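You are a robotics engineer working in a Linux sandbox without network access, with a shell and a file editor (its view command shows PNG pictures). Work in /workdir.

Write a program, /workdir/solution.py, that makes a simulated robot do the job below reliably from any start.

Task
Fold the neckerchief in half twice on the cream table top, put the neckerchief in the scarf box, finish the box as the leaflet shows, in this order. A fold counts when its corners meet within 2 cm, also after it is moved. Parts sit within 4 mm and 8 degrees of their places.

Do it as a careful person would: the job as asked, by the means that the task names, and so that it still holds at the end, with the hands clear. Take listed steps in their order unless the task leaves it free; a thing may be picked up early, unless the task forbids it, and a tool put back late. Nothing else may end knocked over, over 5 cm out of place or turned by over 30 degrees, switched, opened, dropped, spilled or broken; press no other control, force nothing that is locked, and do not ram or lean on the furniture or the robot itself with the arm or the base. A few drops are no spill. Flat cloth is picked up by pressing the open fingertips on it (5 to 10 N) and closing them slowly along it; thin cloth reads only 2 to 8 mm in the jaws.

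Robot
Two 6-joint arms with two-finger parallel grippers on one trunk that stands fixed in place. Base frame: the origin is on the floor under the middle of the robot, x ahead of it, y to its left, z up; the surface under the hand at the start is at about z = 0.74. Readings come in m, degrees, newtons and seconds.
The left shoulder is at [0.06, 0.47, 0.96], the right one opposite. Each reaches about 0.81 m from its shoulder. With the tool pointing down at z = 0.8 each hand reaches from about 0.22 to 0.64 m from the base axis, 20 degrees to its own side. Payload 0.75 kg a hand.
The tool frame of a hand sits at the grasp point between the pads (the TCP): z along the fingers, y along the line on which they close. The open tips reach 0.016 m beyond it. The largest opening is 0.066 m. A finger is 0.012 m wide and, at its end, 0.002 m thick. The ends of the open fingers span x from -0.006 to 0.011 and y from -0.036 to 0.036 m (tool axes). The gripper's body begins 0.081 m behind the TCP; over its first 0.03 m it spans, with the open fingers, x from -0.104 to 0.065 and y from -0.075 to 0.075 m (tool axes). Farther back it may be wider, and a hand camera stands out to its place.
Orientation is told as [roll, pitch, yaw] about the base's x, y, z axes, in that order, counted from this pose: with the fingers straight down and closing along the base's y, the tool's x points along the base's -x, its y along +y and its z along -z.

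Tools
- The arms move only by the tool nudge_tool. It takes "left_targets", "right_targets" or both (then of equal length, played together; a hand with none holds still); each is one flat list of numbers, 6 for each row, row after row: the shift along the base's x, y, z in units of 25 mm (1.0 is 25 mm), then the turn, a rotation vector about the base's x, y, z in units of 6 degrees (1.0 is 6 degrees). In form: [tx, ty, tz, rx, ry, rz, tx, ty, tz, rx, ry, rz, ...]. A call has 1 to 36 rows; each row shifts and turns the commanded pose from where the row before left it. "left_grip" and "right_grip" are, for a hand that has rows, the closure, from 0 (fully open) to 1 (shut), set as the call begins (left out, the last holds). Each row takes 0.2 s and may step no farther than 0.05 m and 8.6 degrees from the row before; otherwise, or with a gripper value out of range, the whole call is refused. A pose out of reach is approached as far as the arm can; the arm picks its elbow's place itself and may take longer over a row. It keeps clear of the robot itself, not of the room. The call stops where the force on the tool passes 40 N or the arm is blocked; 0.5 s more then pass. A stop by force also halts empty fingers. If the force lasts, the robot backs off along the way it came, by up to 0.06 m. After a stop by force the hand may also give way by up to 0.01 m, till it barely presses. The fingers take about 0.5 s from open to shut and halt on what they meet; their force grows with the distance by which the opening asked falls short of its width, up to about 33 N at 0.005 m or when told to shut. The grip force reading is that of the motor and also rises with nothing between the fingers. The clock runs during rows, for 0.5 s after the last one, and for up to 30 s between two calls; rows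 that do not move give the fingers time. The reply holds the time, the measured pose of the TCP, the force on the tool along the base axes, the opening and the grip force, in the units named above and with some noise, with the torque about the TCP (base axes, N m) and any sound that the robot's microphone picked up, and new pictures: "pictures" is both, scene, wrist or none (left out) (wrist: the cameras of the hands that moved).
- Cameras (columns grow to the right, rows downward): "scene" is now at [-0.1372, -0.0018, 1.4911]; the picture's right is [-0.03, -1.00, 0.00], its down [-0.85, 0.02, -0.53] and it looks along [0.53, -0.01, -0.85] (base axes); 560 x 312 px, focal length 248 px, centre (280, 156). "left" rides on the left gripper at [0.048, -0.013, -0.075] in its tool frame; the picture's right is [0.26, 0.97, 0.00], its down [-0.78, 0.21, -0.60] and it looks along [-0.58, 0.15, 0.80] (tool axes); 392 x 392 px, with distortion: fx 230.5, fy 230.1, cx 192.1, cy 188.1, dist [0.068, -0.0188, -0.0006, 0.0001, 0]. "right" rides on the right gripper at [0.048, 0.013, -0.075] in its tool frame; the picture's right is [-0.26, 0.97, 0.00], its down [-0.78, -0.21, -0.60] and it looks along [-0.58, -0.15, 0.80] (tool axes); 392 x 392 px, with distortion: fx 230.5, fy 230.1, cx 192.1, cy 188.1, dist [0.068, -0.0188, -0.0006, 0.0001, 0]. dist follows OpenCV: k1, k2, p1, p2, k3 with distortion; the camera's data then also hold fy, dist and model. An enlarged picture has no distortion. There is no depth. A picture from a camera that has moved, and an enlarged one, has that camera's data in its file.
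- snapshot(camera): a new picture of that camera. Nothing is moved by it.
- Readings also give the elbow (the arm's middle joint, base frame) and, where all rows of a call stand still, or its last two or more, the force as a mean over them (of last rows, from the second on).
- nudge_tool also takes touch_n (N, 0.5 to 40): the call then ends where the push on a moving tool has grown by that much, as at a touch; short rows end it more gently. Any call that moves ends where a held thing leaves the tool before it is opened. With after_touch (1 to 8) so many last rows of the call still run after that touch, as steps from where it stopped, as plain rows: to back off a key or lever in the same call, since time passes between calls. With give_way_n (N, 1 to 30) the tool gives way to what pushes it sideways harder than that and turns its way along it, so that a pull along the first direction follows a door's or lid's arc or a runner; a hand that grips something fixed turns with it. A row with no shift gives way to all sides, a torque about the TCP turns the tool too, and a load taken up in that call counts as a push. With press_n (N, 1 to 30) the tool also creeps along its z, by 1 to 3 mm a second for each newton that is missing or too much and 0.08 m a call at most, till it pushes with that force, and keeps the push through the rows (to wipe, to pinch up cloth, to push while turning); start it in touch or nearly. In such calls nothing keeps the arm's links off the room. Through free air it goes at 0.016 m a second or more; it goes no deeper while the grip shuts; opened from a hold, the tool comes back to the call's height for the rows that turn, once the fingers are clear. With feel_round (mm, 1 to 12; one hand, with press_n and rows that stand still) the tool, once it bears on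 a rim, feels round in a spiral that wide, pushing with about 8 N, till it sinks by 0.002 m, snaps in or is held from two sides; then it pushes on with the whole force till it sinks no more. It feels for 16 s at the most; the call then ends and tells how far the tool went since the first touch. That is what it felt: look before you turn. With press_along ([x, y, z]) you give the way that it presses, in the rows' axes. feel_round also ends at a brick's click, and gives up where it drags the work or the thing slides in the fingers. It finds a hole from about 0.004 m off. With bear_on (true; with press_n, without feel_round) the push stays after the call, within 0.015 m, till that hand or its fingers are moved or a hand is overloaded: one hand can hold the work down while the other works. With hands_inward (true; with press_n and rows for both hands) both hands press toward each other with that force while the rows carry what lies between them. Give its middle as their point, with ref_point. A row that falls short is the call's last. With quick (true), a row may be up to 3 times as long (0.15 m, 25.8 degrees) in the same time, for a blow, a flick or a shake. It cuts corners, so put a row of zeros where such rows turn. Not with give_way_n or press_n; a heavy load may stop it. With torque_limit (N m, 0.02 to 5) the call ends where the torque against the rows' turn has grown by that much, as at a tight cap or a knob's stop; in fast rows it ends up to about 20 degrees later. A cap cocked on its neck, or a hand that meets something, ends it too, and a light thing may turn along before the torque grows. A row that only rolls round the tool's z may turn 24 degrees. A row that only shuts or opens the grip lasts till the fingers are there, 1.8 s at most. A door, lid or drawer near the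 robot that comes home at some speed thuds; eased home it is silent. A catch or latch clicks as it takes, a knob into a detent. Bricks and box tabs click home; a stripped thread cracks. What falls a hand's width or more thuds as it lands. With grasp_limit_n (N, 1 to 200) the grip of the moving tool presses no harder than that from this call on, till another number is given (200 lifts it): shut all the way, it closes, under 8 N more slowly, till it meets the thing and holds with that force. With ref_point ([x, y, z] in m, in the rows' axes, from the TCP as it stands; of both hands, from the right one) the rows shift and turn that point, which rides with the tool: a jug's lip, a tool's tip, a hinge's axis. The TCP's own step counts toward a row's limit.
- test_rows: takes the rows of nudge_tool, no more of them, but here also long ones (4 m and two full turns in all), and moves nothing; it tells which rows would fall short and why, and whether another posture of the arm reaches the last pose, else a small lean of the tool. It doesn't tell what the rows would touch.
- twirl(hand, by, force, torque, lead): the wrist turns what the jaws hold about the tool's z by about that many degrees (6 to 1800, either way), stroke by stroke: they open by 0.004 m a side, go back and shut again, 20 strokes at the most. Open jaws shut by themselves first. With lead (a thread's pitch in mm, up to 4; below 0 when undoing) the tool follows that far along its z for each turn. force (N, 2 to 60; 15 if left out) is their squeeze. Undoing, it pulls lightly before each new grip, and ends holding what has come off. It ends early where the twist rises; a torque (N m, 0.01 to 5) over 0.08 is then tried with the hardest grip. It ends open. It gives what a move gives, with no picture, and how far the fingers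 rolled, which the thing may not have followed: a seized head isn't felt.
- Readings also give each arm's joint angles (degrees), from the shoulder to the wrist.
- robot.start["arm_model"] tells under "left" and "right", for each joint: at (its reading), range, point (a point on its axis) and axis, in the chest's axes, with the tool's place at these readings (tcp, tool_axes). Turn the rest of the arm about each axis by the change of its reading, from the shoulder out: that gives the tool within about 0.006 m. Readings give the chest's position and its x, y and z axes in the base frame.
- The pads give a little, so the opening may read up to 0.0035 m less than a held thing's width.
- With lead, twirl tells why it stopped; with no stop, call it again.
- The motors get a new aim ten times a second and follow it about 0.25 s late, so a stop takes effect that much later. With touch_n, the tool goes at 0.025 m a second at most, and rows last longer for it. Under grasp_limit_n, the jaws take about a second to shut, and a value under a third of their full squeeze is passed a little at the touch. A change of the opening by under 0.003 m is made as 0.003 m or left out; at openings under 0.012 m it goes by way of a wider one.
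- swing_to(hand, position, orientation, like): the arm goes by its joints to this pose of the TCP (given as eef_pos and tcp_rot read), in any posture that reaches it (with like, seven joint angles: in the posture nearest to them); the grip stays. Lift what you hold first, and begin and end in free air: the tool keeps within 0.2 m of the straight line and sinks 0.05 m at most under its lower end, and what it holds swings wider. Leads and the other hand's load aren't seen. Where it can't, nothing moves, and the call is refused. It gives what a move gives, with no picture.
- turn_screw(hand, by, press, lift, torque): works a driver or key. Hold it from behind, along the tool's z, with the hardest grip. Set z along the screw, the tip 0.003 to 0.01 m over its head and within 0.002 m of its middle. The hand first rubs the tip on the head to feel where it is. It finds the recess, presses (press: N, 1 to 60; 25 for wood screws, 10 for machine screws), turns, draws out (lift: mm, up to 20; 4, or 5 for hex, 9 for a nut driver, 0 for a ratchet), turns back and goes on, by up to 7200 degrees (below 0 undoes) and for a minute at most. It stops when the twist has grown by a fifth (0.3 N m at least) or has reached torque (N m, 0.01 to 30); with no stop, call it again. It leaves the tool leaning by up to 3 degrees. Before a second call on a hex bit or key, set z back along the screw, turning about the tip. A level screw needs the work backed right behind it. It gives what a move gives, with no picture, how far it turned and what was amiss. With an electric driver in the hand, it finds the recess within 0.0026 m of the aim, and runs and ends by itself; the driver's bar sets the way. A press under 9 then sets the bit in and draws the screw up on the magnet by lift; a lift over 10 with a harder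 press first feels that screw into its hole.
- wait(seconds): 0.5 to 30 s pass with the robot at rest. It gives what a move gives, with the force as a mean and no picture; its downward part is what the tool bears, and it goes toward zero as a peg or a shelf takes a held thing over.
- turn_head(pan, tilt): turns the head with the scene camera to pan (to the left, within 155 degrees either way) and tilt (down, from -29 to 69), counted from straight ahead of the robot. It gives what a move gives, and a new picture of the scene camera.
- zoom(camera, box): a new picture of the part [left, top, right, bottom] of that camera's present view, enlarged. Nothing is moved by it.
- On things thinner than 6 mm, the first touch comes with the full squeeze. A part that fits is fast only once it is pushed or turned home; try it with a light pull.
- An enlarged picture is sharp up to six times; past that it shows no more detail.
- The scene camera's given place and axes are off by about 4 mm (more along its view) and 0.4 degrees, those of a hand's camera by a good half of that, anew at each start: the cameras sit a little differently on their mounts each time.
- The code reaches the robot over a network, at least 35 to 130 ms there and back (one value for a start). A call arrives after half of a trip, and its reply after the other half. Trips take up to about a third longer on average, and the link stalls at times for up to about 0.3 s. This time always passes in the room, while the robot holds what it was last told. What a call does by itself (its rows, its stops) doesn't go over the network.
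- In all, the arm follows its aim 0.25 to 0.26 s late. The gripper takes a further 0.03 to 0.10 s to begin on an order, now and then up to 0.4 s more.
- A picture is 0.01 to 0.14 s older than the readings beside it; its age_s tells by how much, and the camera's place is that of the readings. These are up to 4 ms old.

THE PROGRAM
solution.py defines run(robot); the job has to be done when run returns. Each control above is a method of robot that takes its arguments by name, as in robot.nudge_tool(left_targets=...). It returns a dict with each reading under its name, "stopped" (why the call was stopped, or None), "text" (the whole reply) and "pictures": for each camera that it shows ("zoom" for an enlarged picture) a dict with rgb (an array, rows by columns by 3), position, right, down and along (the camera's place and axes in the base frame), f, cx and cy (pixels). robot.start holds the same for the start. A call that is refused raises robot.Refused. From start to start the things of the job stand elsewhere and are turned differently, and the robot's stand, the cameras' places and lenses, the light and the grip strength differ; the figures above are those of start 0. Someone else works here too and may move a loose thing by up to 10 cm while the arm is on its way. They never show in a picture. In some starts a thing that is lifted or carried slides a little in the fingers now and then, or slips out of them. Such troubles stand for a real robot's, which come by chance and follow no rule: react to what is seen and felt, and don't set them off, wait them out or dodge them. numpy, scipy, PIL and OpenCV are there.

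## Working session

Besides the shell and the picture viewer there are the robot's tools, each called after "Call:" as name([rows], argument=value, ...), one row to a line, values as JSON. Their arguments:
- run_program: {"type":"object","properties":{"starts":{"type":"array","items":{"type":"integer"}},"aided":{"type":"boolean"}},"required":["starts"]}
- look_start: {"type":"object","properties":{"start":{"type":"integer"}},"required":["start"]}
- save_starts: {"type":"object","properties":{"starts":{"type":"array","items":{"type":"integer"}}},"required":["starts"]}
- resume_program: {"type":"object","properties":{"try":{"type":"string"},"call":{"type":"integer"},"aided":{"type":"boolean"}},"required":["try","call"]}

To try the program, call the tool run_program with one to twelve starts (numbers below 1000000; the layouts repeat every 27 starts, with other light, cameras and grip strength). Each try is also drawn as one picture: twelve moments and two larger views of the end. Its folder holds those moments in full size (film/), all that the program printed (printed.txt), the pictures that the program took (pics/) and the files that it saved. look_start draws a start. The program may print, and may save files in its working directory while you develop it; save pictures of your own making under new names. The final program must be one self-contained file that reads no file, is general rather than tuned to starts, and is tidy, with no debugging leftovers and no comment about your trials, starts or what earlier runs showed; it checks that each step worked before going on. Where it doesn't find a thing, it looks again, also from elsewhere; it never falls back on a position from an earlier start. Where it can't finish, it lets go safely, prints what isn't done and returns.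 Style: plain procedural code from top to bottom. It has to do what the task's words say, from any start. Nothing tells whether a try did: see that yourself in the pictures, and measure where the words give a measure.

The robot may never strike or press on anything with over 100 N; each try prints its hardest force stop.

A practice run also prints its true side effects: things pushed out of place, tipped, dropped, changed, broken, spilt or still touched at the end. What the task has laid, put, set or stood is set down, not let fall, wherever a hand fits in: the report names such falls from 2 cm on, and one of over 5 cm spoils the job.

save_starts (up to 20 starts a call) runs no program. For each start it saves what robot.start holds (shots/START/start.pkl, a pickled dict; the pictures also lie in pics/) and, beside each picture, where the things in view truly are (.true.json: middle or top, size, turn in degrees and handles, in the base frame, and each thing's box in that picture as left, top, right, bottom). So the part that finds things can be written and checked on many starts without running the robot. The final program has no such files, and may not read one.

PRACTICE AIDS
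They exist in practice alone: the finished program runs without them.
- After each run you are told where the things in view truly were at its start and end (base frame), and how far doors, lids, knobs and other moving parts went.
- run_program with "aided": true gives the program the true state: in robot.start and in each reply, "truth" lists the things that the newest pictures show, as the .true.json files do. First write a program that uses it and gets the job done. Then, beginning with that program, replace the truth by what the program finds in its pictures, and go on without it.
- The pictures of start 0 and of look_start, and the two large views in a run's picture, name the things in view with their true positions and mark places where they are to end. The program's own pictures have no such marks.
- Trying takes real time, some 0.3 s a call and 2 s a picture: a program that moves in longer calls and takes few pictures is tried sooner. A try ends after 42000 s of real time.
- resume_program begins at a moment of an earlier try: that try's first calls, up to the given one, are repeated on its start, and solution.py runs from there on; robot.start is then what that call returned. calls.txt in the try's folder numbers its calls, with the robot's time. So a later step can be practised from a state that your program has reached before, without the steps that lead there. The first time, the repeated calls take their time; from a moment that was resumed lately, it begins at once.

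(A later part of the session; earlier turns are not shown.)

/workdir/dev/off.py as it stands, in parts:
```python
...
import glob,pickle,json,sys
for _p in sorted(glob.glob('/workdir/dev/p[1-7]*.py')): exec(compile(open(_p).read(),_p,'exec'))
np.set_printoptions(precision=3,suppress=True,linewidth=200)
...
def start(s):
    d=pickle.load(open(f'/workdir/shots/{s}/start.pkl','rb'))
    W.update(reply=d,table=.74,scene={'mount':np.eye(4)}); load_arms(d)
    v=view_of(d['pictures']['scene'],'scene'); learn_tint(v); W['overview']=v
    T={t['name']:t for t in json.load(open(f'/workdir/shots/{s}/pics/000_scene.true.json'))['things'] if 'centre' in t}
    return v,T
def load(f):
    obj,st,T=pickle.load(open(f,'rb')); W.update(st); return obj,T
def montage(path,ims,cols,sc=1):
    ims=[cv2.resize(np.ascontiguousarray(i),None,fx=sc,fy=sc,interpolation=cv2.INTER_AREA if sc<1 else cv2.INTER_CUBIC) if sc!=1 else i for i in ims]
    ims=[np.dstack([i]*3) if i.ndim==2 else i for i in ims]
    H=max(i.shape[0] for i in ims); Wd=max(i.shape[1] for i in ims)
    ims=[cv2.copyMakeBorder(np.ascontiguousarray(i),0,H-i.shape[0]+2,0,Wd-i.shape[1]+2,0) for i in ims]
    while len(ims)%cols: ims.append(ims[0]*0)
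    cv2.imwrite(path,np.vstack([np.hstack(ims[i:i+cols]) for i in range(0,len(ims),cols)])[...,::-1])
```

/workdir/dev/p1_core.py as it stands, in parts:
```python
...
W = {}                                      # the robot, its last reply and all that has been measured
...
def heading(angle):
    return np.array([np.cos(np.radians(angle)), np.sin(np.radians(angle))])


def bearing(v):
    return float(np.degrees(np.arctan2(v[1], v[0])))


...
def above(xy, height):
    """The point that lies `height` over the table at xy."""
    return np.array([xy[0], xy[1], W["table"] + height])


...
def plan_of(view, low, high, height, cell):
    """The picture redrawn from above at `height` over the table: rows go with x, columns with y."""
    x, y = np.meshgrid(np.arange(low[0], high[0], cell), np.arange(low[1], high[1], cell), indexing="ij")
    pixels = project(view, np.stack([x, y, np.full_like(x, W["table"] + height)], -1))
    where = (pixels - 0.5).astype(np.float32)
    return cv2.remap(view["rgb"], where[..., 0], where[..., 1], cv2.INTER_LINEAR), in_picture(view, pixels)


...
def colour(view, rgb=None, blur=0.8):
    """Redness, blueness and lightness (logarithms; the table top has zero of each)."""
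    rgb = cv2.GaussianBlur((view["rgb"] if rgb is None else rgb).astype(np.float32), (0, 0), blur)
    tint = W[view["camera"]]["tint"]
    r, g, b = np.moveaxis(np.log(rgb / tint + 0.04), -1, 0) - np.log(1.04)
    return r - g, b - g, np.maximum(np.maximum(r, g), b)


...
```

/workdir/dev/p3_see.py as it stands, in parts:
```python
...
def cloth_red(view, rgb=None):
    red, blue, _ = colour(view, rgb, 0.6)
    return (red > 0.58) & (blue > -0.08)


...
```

View /workdir/tmp/a.png

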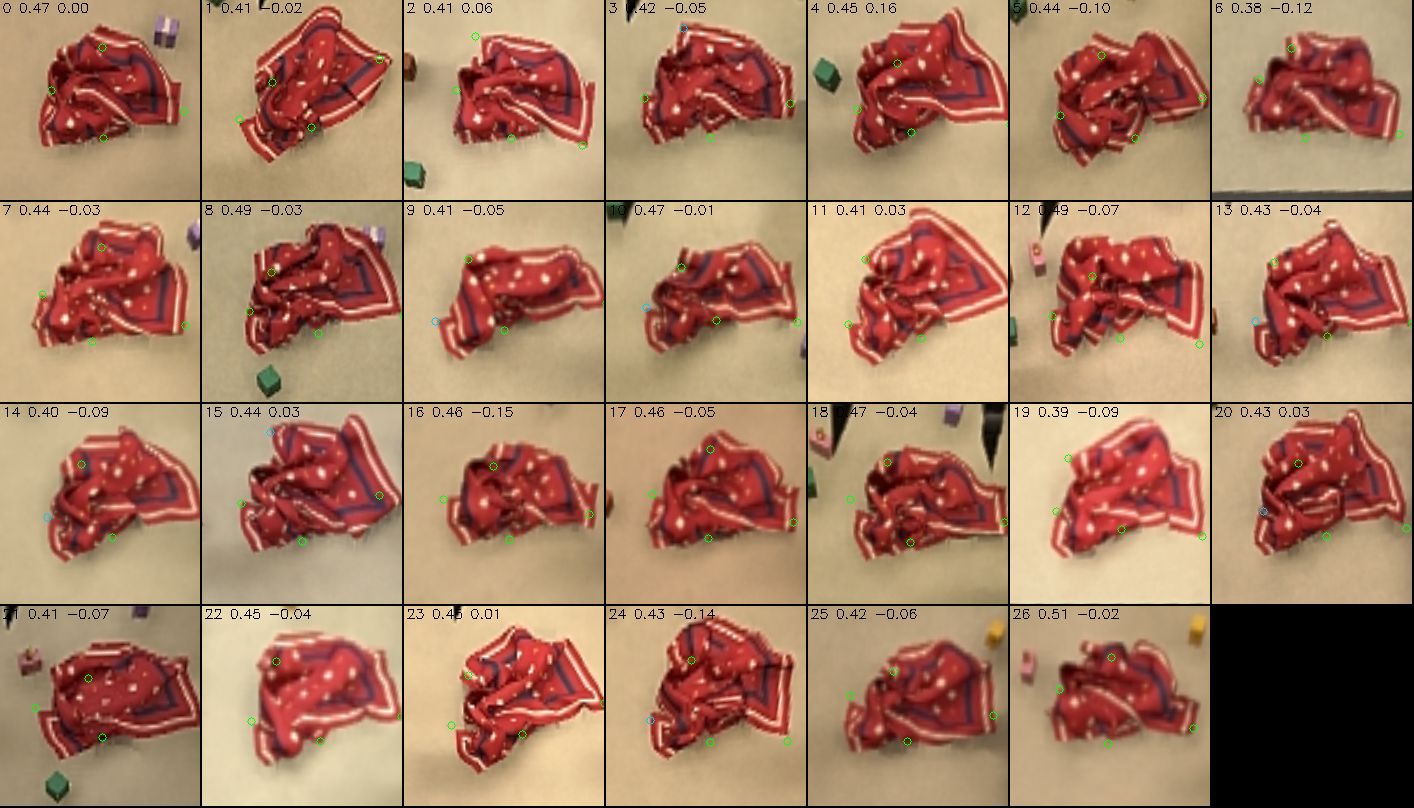

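```bash
cd /workdir; cat > tmp/c1.py <<'E'
import sys; sys.path.insert(0,'/workdir/dev')
from off import *
ims=[]
for r in ('013','016','017','018','019','020','021'):
    f=sorted(glob.glob(f'runs/{r}_start1/*_x.pkl'))
    if not f: continue
    V,T=load(f[-1])
    for k,v in enumerate(V):
        if v.get('camera')=='scene':
            im=cv2.resize(v['rgb'],None,fx=.6,fy=.6,interpolation=cv2.INTER_AREA); cv2.putText(im,f'{r}.{k}',(3,16),0,.6,(255,255,0),2); ims.append(im)
print(len(ims)); montage('tmp/a.png',ims[:25],5)
E
python3 tmp/c1.py; for r in 016 017 018 019; do echo == $r; sed -n '/^def run(V)/,$p;/^def run(robot)/,$p' runs/${r}_start1/solution.py | tail -22 | cut -c1-200 | grep -v "^def \|^ *import\|dump(" | tail -16; done
```

```text
13
== 016
    begin(robot); V=[]
    h='left'; o=outward(h,[.4,0])
    carry({h:[(.32,-.04,.56,o)]},rest=5); oc('a')
    carry({h:[(.33,0,.45,o),(.42,.27,.2,o)]},rest=2); c=oc('laid'); zone(V)
    k=int(np.argmin(c[:,1]+c[:,2]*3)); 
    d=unit(tips(h)[:2]-c[k,:2]); xy=c[k,:2]+[-.003,.002]+d*.025
    ok=pinch({'right':(xy,near_yaw('right',xy,bearing(d)))},V); oc('pinched %d'%k)
    mark('C')
    if ok:
        carry({'left':[(.36,.21,.3,-45),(.3,.21,.48,-45)],'right':[(.33,-.15,.3,45),(.3,-.21,.48,45)]},rest=5); oc('hang'); V.append(look_at([[.3,-.25,1.2],[.3,.25,1.2],[.3,0,.75]]))
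        carry({'left':[(.28,.21,.38,-45),(.55,.21,.12,-45)],'right':[(.28,-.21,.38,45),(.55,-.21,.12,45)]},rest=3); oc('laid'); zone(V)
        mark('D')
== 017
    begin(robot); V=[]
    still(HANDS,2,{'left':0,'right':0}); st('l','left'); st('r','right'); note(W['reply']['text'])
    carry({'left':[(.36,.18,.3,-45),(.3,.18,.42,-45)],'right':[(.33,-.15,.3,45),(.3,-.18,.42,45)]},rest=5); oc('hang'); V.append(look_at([[.3,-.25,1.2],[.3,.25,1.2],[.3,0,.75]]))
    st('l','left'); st('r','right')
    carry({'left':[(.28,.18,.36,-45),(.55,.18,.10,-45)],'right':[(.28,-.18,.36,45),(.55,-.18,.10,45)]},rest=3); c=oc('laid'); zone(V)
    st('l','left'); st('r','right')
    mark('D')
    carry({'left':[(.55,.18,.03,-45)]}); still(['left'],2,{'left':.04}); carry({'left':[(.55,.18,.15,-45)]}); c=oc('rel'); zone(V)
    d=unit(unit(c[0,:2]-c[1,:2])+unit(c[2,:2]-c[1,:2])); xy=c[1,:2]+[-.003,.002]+d*.025
    ok=pinch({'left':(xy,near_yaw('left',xy,bearing(d)))},V); oc('pinched')
    if ok:
        mark('CD')
        carry({'left':[(.33,.12,.2,-45),(.3,.16,.44,-45)],'right':[(.42,-.16,.2,45),(.3,-.16,.44,45)]},rest=5); oc('hang'); V.append(look_at([[.3,-.25,1.2],[.3,.25,1.2],[.3,0,.75]]))
        st('l','left'); st('r','right')
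        mark('hang2')
== 018
        c=oc('---- %s'%((w,ins,ang,mode),))
        d=unit(unit(c[0,:2]-c[1,:2])*.3+heading(5)); xy=c[1,:2]+[-.003,.002]+d*ins
        T=tool_pose(above(xy,.004),near_yaw(h,xy,bearing(d)+ang))
        swing({h:shifted(T,UP*.05)},grips={h:w}); glide({h:[shifted(T,UP*.02)]},rest=1); settle({h:shifted(T,UP*.02)})
        glide({h:[T]},step=.008); t0=W['reply']['time_s']
        still([h],5,press_n=7,pictures='wrist'); brief('press',h,t0); V.append(hand_view(h)); t0=W['reply']['time_s']
        if mode=='p10': still([h],10,{h:0},press_n=7); brief('shut',h,t0)
        if mode=='p2': still([h],2,{h:0},press_n=7); brief('shut',h,t0)
        if mode=='plain': still([h],3,{h:0}); brief('shut',h,t0)
        if mode=='steps':
            for g in list(np.arange(w-.007,.011,-.007))+[0]:
                still([h],1,{h:g}); brief('step',h,t0)
        V.append(hand_view(h)); t0=W['reply']['time_s']
        P=pose(h); glide({h:[shifted(P,UP*.07)]},step=.015,pictures='wrist'); brief('up',h,t0); V.append(hand_view(h))
        c=oc('up'); note('corner-tips',c[1]+[-.003,.002,0]-tips(h))
        glide({h:[shifted(P,UP*.006)]},step=.015); still([h],2,{h:.03}); glide({h:[shifted(P,UP*.07)]},step=.02,pictures='wrist'); V.append(hand_view(h))
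== 019
    h='left'
    carry({'left':[(.55,.18,.03,-45)]}); still(['left'],2,{'left':.04}); carry({'left':[(.55,.18,.15,-45)]})
    for w,a,b,e,mode in ((.04,.03,.015,0,'p10'),(.04,.03,.015,1,'p10'),(.03,.025,.012,0,'p10'),(.03,.025,.012,1,'p10'),(.066,.045,.02,0,'p10'),(.04,.03,.015,0,'plain')):
        c=oc('---- %s'%((w,a,b,e,mode),))
        E=[heading(62),heading(-30)]; xy=c[1,:2]+[-.003,.002]+E[e]*a+E[1-e]*b
        T=tool_pose(above(xy,.004),near_yaw(h,xy,bearing(E[e])+90))
        swing({h:shifted(T,UP*.05)},grips={h:w}); glide({h:[shifted(T,UP*.02)]},rest=1); settle({h:shifted(T,UP*.02)})
        glide({h:[T]},step=.008); t0=W['reply']['time_s']
        still([h],5,press_n=7,pictures='wrist'); brief('press',h,t0); V.append(crop(hand_view(h))); t0=W['reply']['time_s']
        if mode=='p10': still([h],10,{h:0},press_n=7); brief('shut',h,t0)
        if mode=='plain': still([h],3,{h:0}); brief('shut',h,t0)
        V.append(crop(hand_view(h))); t0=W['reply']['time_s']
        P=pose(h); glide({h:[shifted(P,UP*.09)]},step=.015,pictures='wrist'); brief('up',h,t0); V.append(crop(hand_view(h)))
        look(); note('corner-tips',np.array(TRUTH['neckerchief']['own_corners'][1])+[-.003,.002,0]-tips(h))
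        glide({h:[shifted(P,UP*.006)]},step=.015); still([h],2,{h:.03}); glide({h:[shifted(P,UP*.07)]},step=.02,pictures='wrist'); V.append(crop(hand_view(h)))
```

View /workdir/tmp/a.png

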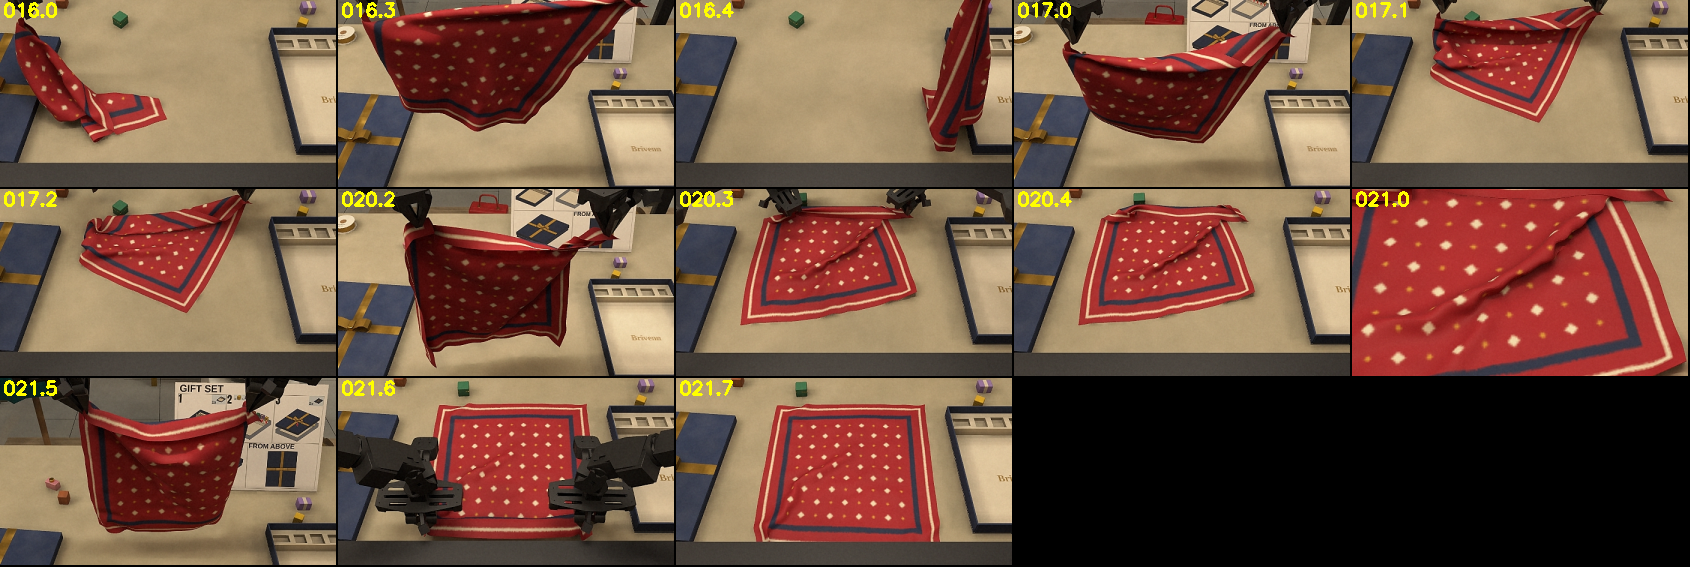

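```bash
cd /workdir; cat > tmp/c2.py <<'E'
import sys; sys.path.insert(0,'/workdir/dev')
from off import *
V,T=load(sorted(glob.glob('runs/021_start1/*_x.pkl'))[-1]); v=V[0]
rgb,seen=plan_of(v,(.25,-.22),(.62,.2),.002,.0005)
red,blue,light=colour(v,rgb,1.0)
montage('tmp/a.png',[rgb[::-1,::-1]],1)
v=V[7]; rgb,seen=plan_of(v,(.2,-.27),(.72,.27),.002,.001); red,blue,light=colour(v,rgb,.5)
for x in (.50,.53):
    i=int((x-.2)/.001); print([ (j,round(float(red[i,j]),2),round(float(blue[i,j]),2),round(float(light[i,j]),2)) for j in range(58,130,2)])
n,l,st_,c=cv2.connectedComponentsWithStats(((red<.55)&(light>-.2)).astype(np.uint8))
print(np.array([[*c[i],st_[i,4]] for i in range(n) if 60<st_[i,4]<250]).round(1).tolist())
print(T['neckerchief']['own_corners'])
for s in (0,8,15,17,19,21,23):
    v,T=start(s); t=T['neckerchief']; c=np.array(t['centre'][:2]); rgb,seen=plan_of(v,c-.15,c+.15,.005,.003); red,blue,light=colour(v,rgb,.1); m=red>.5
    print(s,np.percentile(red[m],[25,50,90]),np.percentile(blue[m],[10,50,90]),np.percentile(light[m],[10,50,90]))
E
python3 tmp/c2.py
```

```text
[(58, -0.0, -0.01, -0.12), (60, 0.02, 0.01, -0.1), (62, 0.22, 0.06, -0.08), (64, 0.96, 0.02, -0.34), (66, 1.05, 0.22, -0.21), (68, 1.04, 0.25, -0.18), (70, 1.0, 0.19, -0.17), (72, 1.0, 0.18, -0.19), (74, 0.83, 0.08, -0.22), (76, 0.26, 0.06, 0.04), (78, 0.05, 0.06, 0.21), (80, 0.15, 0.06, 0.09), (82, 0.64, 0.06, -0.19), (84, 1.04, 0.21, -0.21), (86, 1.03, 0.26, -0.16), (88, 1.01, 0.24, -0.17), (90, 1.03, 0.23, -0.18), (92, 1.0, 0.24, -0.15), (94, 0.98, 0.2, -0.14), (96, 0.99, 0.2, -0.15), (98, 0.92, 0.25, -0.19), (100, 0.66, 0.3, -0.37), (102, 0.31, 0.44, -0.77), (104, -0.05, 0.47, -0.64), (106, -0.17, 0.44, -0.63), (108, -0.16, 0.45, -0.62), (110, 0.07, 0.44, -0.72), (112, 0.52, 0.36, -0.58), (114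, 0.86, 0.27, -0.28), (116, 1.02, 0.23, -0.18), (118, 1.09, 0.21, -0.17), (120, 1.09, 0.21, -0.16), (122, 1.04, 0.22, -0.16), (124, 1.06, 0.23, -0.16), (126, 1.04, 0.22, -0.14), (128, 1.06, 0.22, -0.15)]
[(58, 0.01, -0.01, -0.14), (60, 0.09, 0.04, -0.03), (62, 0.59, 0.01, -0.25), (64, 1.01, 0.18, -0.22), (66, 1.08, 0.26, -0.17), (68, 1.05, 0.21, -0.19), (70, 1.03, 0.18, -0.21), (72, 1.02, 0.02, -0.3), (74, 0.28, 0.09, 0.03), (76, 0.07, 0.07, 0.17), (78, 0.11, 0.06, 0.13), (80, 0.49, 0.02, -0.15), (82, 1.03, 0.12, -0.26), (84, 1.02, 0.19, -0.2), (86, 1.01, 0.2, -0.19), (88, 1.0, 0.2, -0.18), (90, 1.0, 0.21, -0.17), (92, 1.02, 0.21, -0.18), (94, 1.01, 0.2, -0.17), (96, 0.97, 0.25, -0.19), (98, 0.73, 0.27, -0.28), (100, 0.43, 0.34, -0.77), (102, -0.01, 0.42, -0.74), (104, -0.14, 0.44, -0.65), (106, -0.15, 0.45, -0.62), (108, -0.05, 0.46, -0.68), (110, 0.24, 0.4, -0.67), (112, 0.5, 0.32, -0.52), (114, 0.67, 0.32, -0.43), (116, 0.7, 0.34, -0.38), (118, 0.7, 0.35, -0.4), (120, 0.66, 0.33, -0.47), (122, 0.64, 0.34, -0.5), (124, 0.62, 0.35, -0.49), (126, 0.59, 0.32, -0.52), (128, 0.63, 0.37, -0.55)]
[[178.6, 64.7, 131.0], [238.7, 67.1, 128.0], [298.7, 68.3, 134.0], [358.6, 70.6, 136.0], [147.2, 93.8, 135.0], [207.3, 96.8, 137.0], [267.6, 98.8, 126.0], [327.0, 99.9, 132.0], [384.0, 106.1, 141.0], [175.6, 126.9, 123.0], [236.2, 128.1, 130.0], [296.0, 130.0, 152.0], [356.0, 131.6, 153.0], [144.5, 153.6, 126.0], [204.4, 157.9, 145.0], [378.2, 155.7, 95.0], [264.2, 158.8, 118.0], [323.9, 163.9, 158.0], [346.5, 184.4, 106.0], [172.9, 186.7, 124.0], [232.3, 187.7, 137.0], [290.5, 193.7, 144.0], [316.0, 213.9, 130.0], [141.3, 214.7, 132.0], [376.3, 214.8, 120.0], [200.4, 217.2, 132.0], [258.4, 222.1, 111.0], [345.5, 244.1, 139.0], [286.7, 247.6, 144.0], [168.3, 249.5, 140.0], [228.0, 248.5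, 109.0], [376.4, 274.6, 145.0], [137.1, 275.5, 131.0], [315.5, 275.9, 144.0], [196.6, 277.7, 149.0], [256.2, 280.0, 151.0], [345.6, 304.3, 136.0], [165.6, 306.6, 131.0], [285.3, 306.9, 126.0], [226.0, 309.1, 128.0]]
[[0.198, 0.165, 0.741], [0.582, 0.174, 0.741], [0.582, -0.215, 0.745], [0.193, -0.192, 0.741]]
0 [0.792 0.948 1.317] [-0.039  0.158  0.312] [-0.786 -0.358 -0.118]
8 [0.785 0.941 1.254] [-0.03   0.138  0.276] [-0.777 -0.33  -0.102]
15 [0.716 0.87  1.161] [0.011 0.161 0.316] [-0.67  -0.283 -0.075]
17 [0.74 0.89 1.15] [-0.004  0.156  0.318] [-0.675 -0.315 -0.106]
19 [0.718 0.886 1.077] [0.013 0.149 0.286] [-0.549 -0.222 -0.064]
21 [0.768 0.944 1.179] [-0.024  0.145  0.281] [-0.667 -0.299 -0.062]
23 [0.759 0.906 1.144] [-0.036  0.144  0.275] [-0.735 -0.29  -0.088]
```

View /workdir/tmp/a.png

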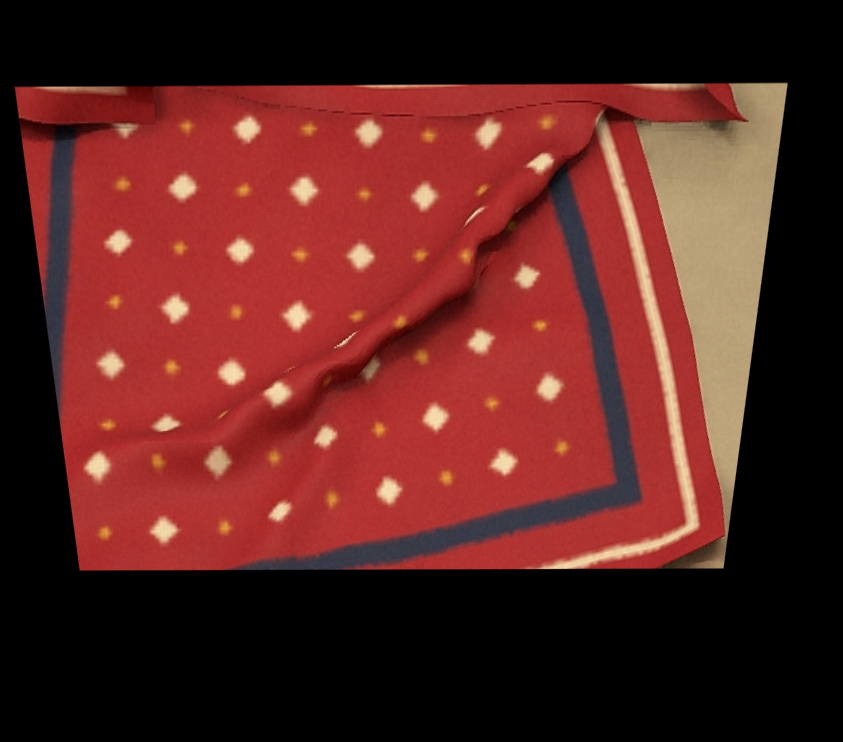

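```bash
cd /workdir; cat > dev/p6_print.py <<'E'


# ---------------------------------------------------------------- reading the neckerchief's print

CLOTH = 0.39                                # length of a side
LYING = 0.002                               # height of the cloth's upper face on the table
CELL = 0.002


def ink_of_print(u, v):
    """The print at the distances u and v from two edges: 1 is white, 0 red and -1 blue."""
    inside = np.minimum(np.minimum(u, CLOTH - u), np.minimum(v, CLOTH - v))
    i, j = np.round((u - CLOTH / 2) / 0.03), np.round((v - CLOTH / 2) / 0.03)
    off = abs(u - CLOTH / 2 - 0.03 * i) + abs(v - CLOTH / 2 - 0.03 * j)
    dots = np.where((i + j) % 2, off < 0.008, 0.6 * (off < 0.0035)) * (inside > 0.06)
    return dots + (abs(inside - 0.0172) < 0.0033) - 1.0 * (abs(inside - 0.0455) < 0.0055)


def soft_print(blur):
    """The blurred print, one cell a millimetre."""
    if ("print", blur) not in W:
        u, v = (np.mgrid[:round(CLOTH * 1000), :round(CLOTH * 1000)] + 0.5) / 1000
        W["print", blur] = cv2.GaussianBlur(ink_of_print(u, v).astype(np.float32), (0, 0), blur * 1000)
    return W["print", blur]


def cloth_plan(view, low, high, height=LYING, cell=CELL):
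    """The inks that a picture shows between two corners of the table, redrawn from above."""
    fine, seen = plan_of(view, low, np.asarray(high) + 1e-6, height, cell / 2)
    red, blue, _ = colour(view, fine, 0.5)
    ink = np.clip((0.8 - red) / 0.6, 0, 1) * np.clip((0.28 - blue) / 0.08, -1, 1)
    rows, columns = np.array(ink.shape) // 2 * 2
    ink, red, seen = (cv2.resize(part[:rows, :columns].astype(np.float32), (columns // 2, rows // 2), interpolation=cv2.INTER_AREA)
                      for part in (ink * seen, cloth_red(view, fine) & seen, seen))
    return {"ink": ink, "red": red > 0.5, "seen": seen > 0.9, "low": np.asarray(low) + cell / 4, "cell": cell}


def print_misses(plan, sheet, uv, blur):
    """How the plan differs from the print at the cloth points uv, laid out by sheet = (corner, way of u, way of v)."""
    if blur not in plan:
        plan[blur] = cv2.GaussianBlur(plan["ink"], (0, 0), blur / plan["cell"])
    seen = map_coordinates(plan[blur], ((on_sheet(sheet, uv) - plan["low"]) / plan["cell"]).T, order=1)
    due = map_coordinates(soft_print(blur + 0.0003), uv.T * 1000 - 0.5, order=1, mode="nearest")
    return (seen - due) / np.linalg.norm(due)


def on_sheet(sheet, uv):
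    return sheet[0] + np.asarray(uv, float) @ sheet[1:]


def patch(u_range, v_range):
    return np.mgrid[u_range[0]:u_range[1]:0.0025, v_range[0]:v_range[1]:0.0025].reshape(2, -1).T


def fit_print(plan, sheet, uv, blurs=(0.003, 0.0015)):
    """Shifts, turns and shears the sheet till its print matches the plan at uv; gives it with what is left over."""
    middle = uv.mean(0)

    def laid(x):
        ways = np.array([heading(x[2]) * x[4], heading(x[3]) * x[5]])
        return np.vstack([x[:2] - middle @ ways, ways])
    x = np.r_[on_sheet(sheet, middle), bearing(sheet[1]), bearing(sheet[2]), 1.0, 1.0]
    for blur in blurs:
        x = least_squares(lambda x: np.r_[print_misses(plan, laid(x), uv, blur), 2.0 * (x[4:] - 1)], x,
                          x_scale=[1e-3, 1e-3, 1.0, 1.0, 0.02, 0.02], max_nfev=12).x
    return laid(x), float((print_misses(plan, laid(x), uv, blurs[-1]) ** 2).sum())


CORNER_PATCH = patch((0.006, 0.085), (0.006, 0.085))


def find_corners(plan, limit=0.5):
    """The cloth's corners that lie flat and in sight, clearest first: (sheet, how badly the print matches)."""
    ink = cv2.GaussianBlur(plan["ink"], (0, 0), 0.002 / plan["cell"])
    reach = int(0.1 / plan["cell"])
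    grid = np.stack(np.mgrid[-reach:reach + 1, -reach:reach + 1], -1) * plan["cell"]
    halves = {1: [], -1: []}
    for angle in range(0, 360, 6):
        for side, misses in halves.items():
            u, v = grid @ heading(angle), grid @ heading(angle + 90 * side)
            used = ((v > 0.005) & (v < np.minimum(u, 0.062)) & (u < 0.085)).astype(np.float32)
            due = used * map_coordinates(soft_print(0.0023), [u * 1000, v * 1000], order=1, mode="nearest")
            misses.append(1 + (cv2.filter2D(ink * ink, -1, used) - 2 * cv2.filter2D(ink, -1, due)) / (due ** 2).sum())
    first, second = np.array(halves[1]), np.array(halves[-1])
    both = np.array([first + np.roll(second, -k, 0) + 0.02 * abs(k - 15) for k in range(12, 19)])
    best = both.min((0, 1)) / 2
    corners = []
    while best.min() < limit + 0.3 and len(corners) < 8:
        i, j = np.unravel_index(best.argmin(), best.shape)
        k, angle = np.unravel_index(both[:, :, i, j].argmin(), both.shape[:2])
        sheet = np.array([plan["low"] + plan["cell"] * np.array([i, j]), heading(6 * angle), heading(6 * (angle + 12 + k))])
        corners.append(fit_print(plan, sheet, CORNER_PATCH))
        cv2.circle(best, (int(j), int(i)), int(0.035 / plan["cell"]), 9.0, -1)
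    return sorted([corner for corner in corners if corner[1] < limit], key=lambda corner: corner[1])
E
cat >> dev/off.py <<'E'
def draw_corners(v,plan,corners,T=None,sc=1.0):
    lo=plan['low']; hi=lo+np.array(plan['ink'].shape)*plan['cell']; c=.0015/sc
    im=plan_of(v,lo,hi,.002,c)[0][::-1,::-1].copy()
    def px(p): q=(np.asarray(p)[:2]-lo)/c; return (int(im.shape[1]-1-q[1]),int(im.shape[0]-1-q[0]))
    for sh,m in corners:
        for k in (1,2): cv2.line(im,px(sh[0]),px(sh[0]+.07*sh[k]),(0,255,0) if m<.5 else (0,160,255),1)
        cv2.putText(im,'%.2f'%m,px(sh[0]),0,.45,(0,0,0),1)
    if T and 'neckerchief' in T:
        for p in T['neckerchief']['own_corners']: cv2.circle(im,px(p),3,(0,255,255),1)
    return im
E
cat > tmp/c3.py <<'E'
import sys,time; sys.path.insert(0,'/workdir/dev')
from off import *
ims=[]
for r,ks in (('016',[0]),('017',[1]),('020',[4]),('021',[7]),('022',[-1])):
    V,T=load(sorted(glob.glob(f'runs/{r}_start1/*_x.pkl'))[-1])
    for k in ks:
        t=time.time(); plan=cloth_plan(V[k],(.2,-.28),(.68,.28)); c=find_corners(plan,.9); print(time.time()-t)
        ims.append(draw_corners(V[k],plan,c))
for s in (3,8,12,15,21,25):
    V,T=load(sorted(glob.glob(f'runs/037_start{s}/*_x.pkl'))[-1])
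    if isinstance(V,dict): print(V.keys()); V=list(V.values())
    V=[v for v in V if isinstance(v,dict) and v.get('camera')=='scene']
    P=[cloth_plan(v,(.2,-.28),(.68,.28)) for v in V]; k=int(np.argmax([p['red'].sum() for p in P]))
    ims.append(draw_corners(V[k],P[k],find_corners(P[k],.9),T))
montage('tmp/a.png',ims,4)
E
python3 tmp/c3.py
```

```text
1.1528213024139404
0.9247531890869141
1.0002532005310059
0.9070634841918945
1.0394659042358398
```

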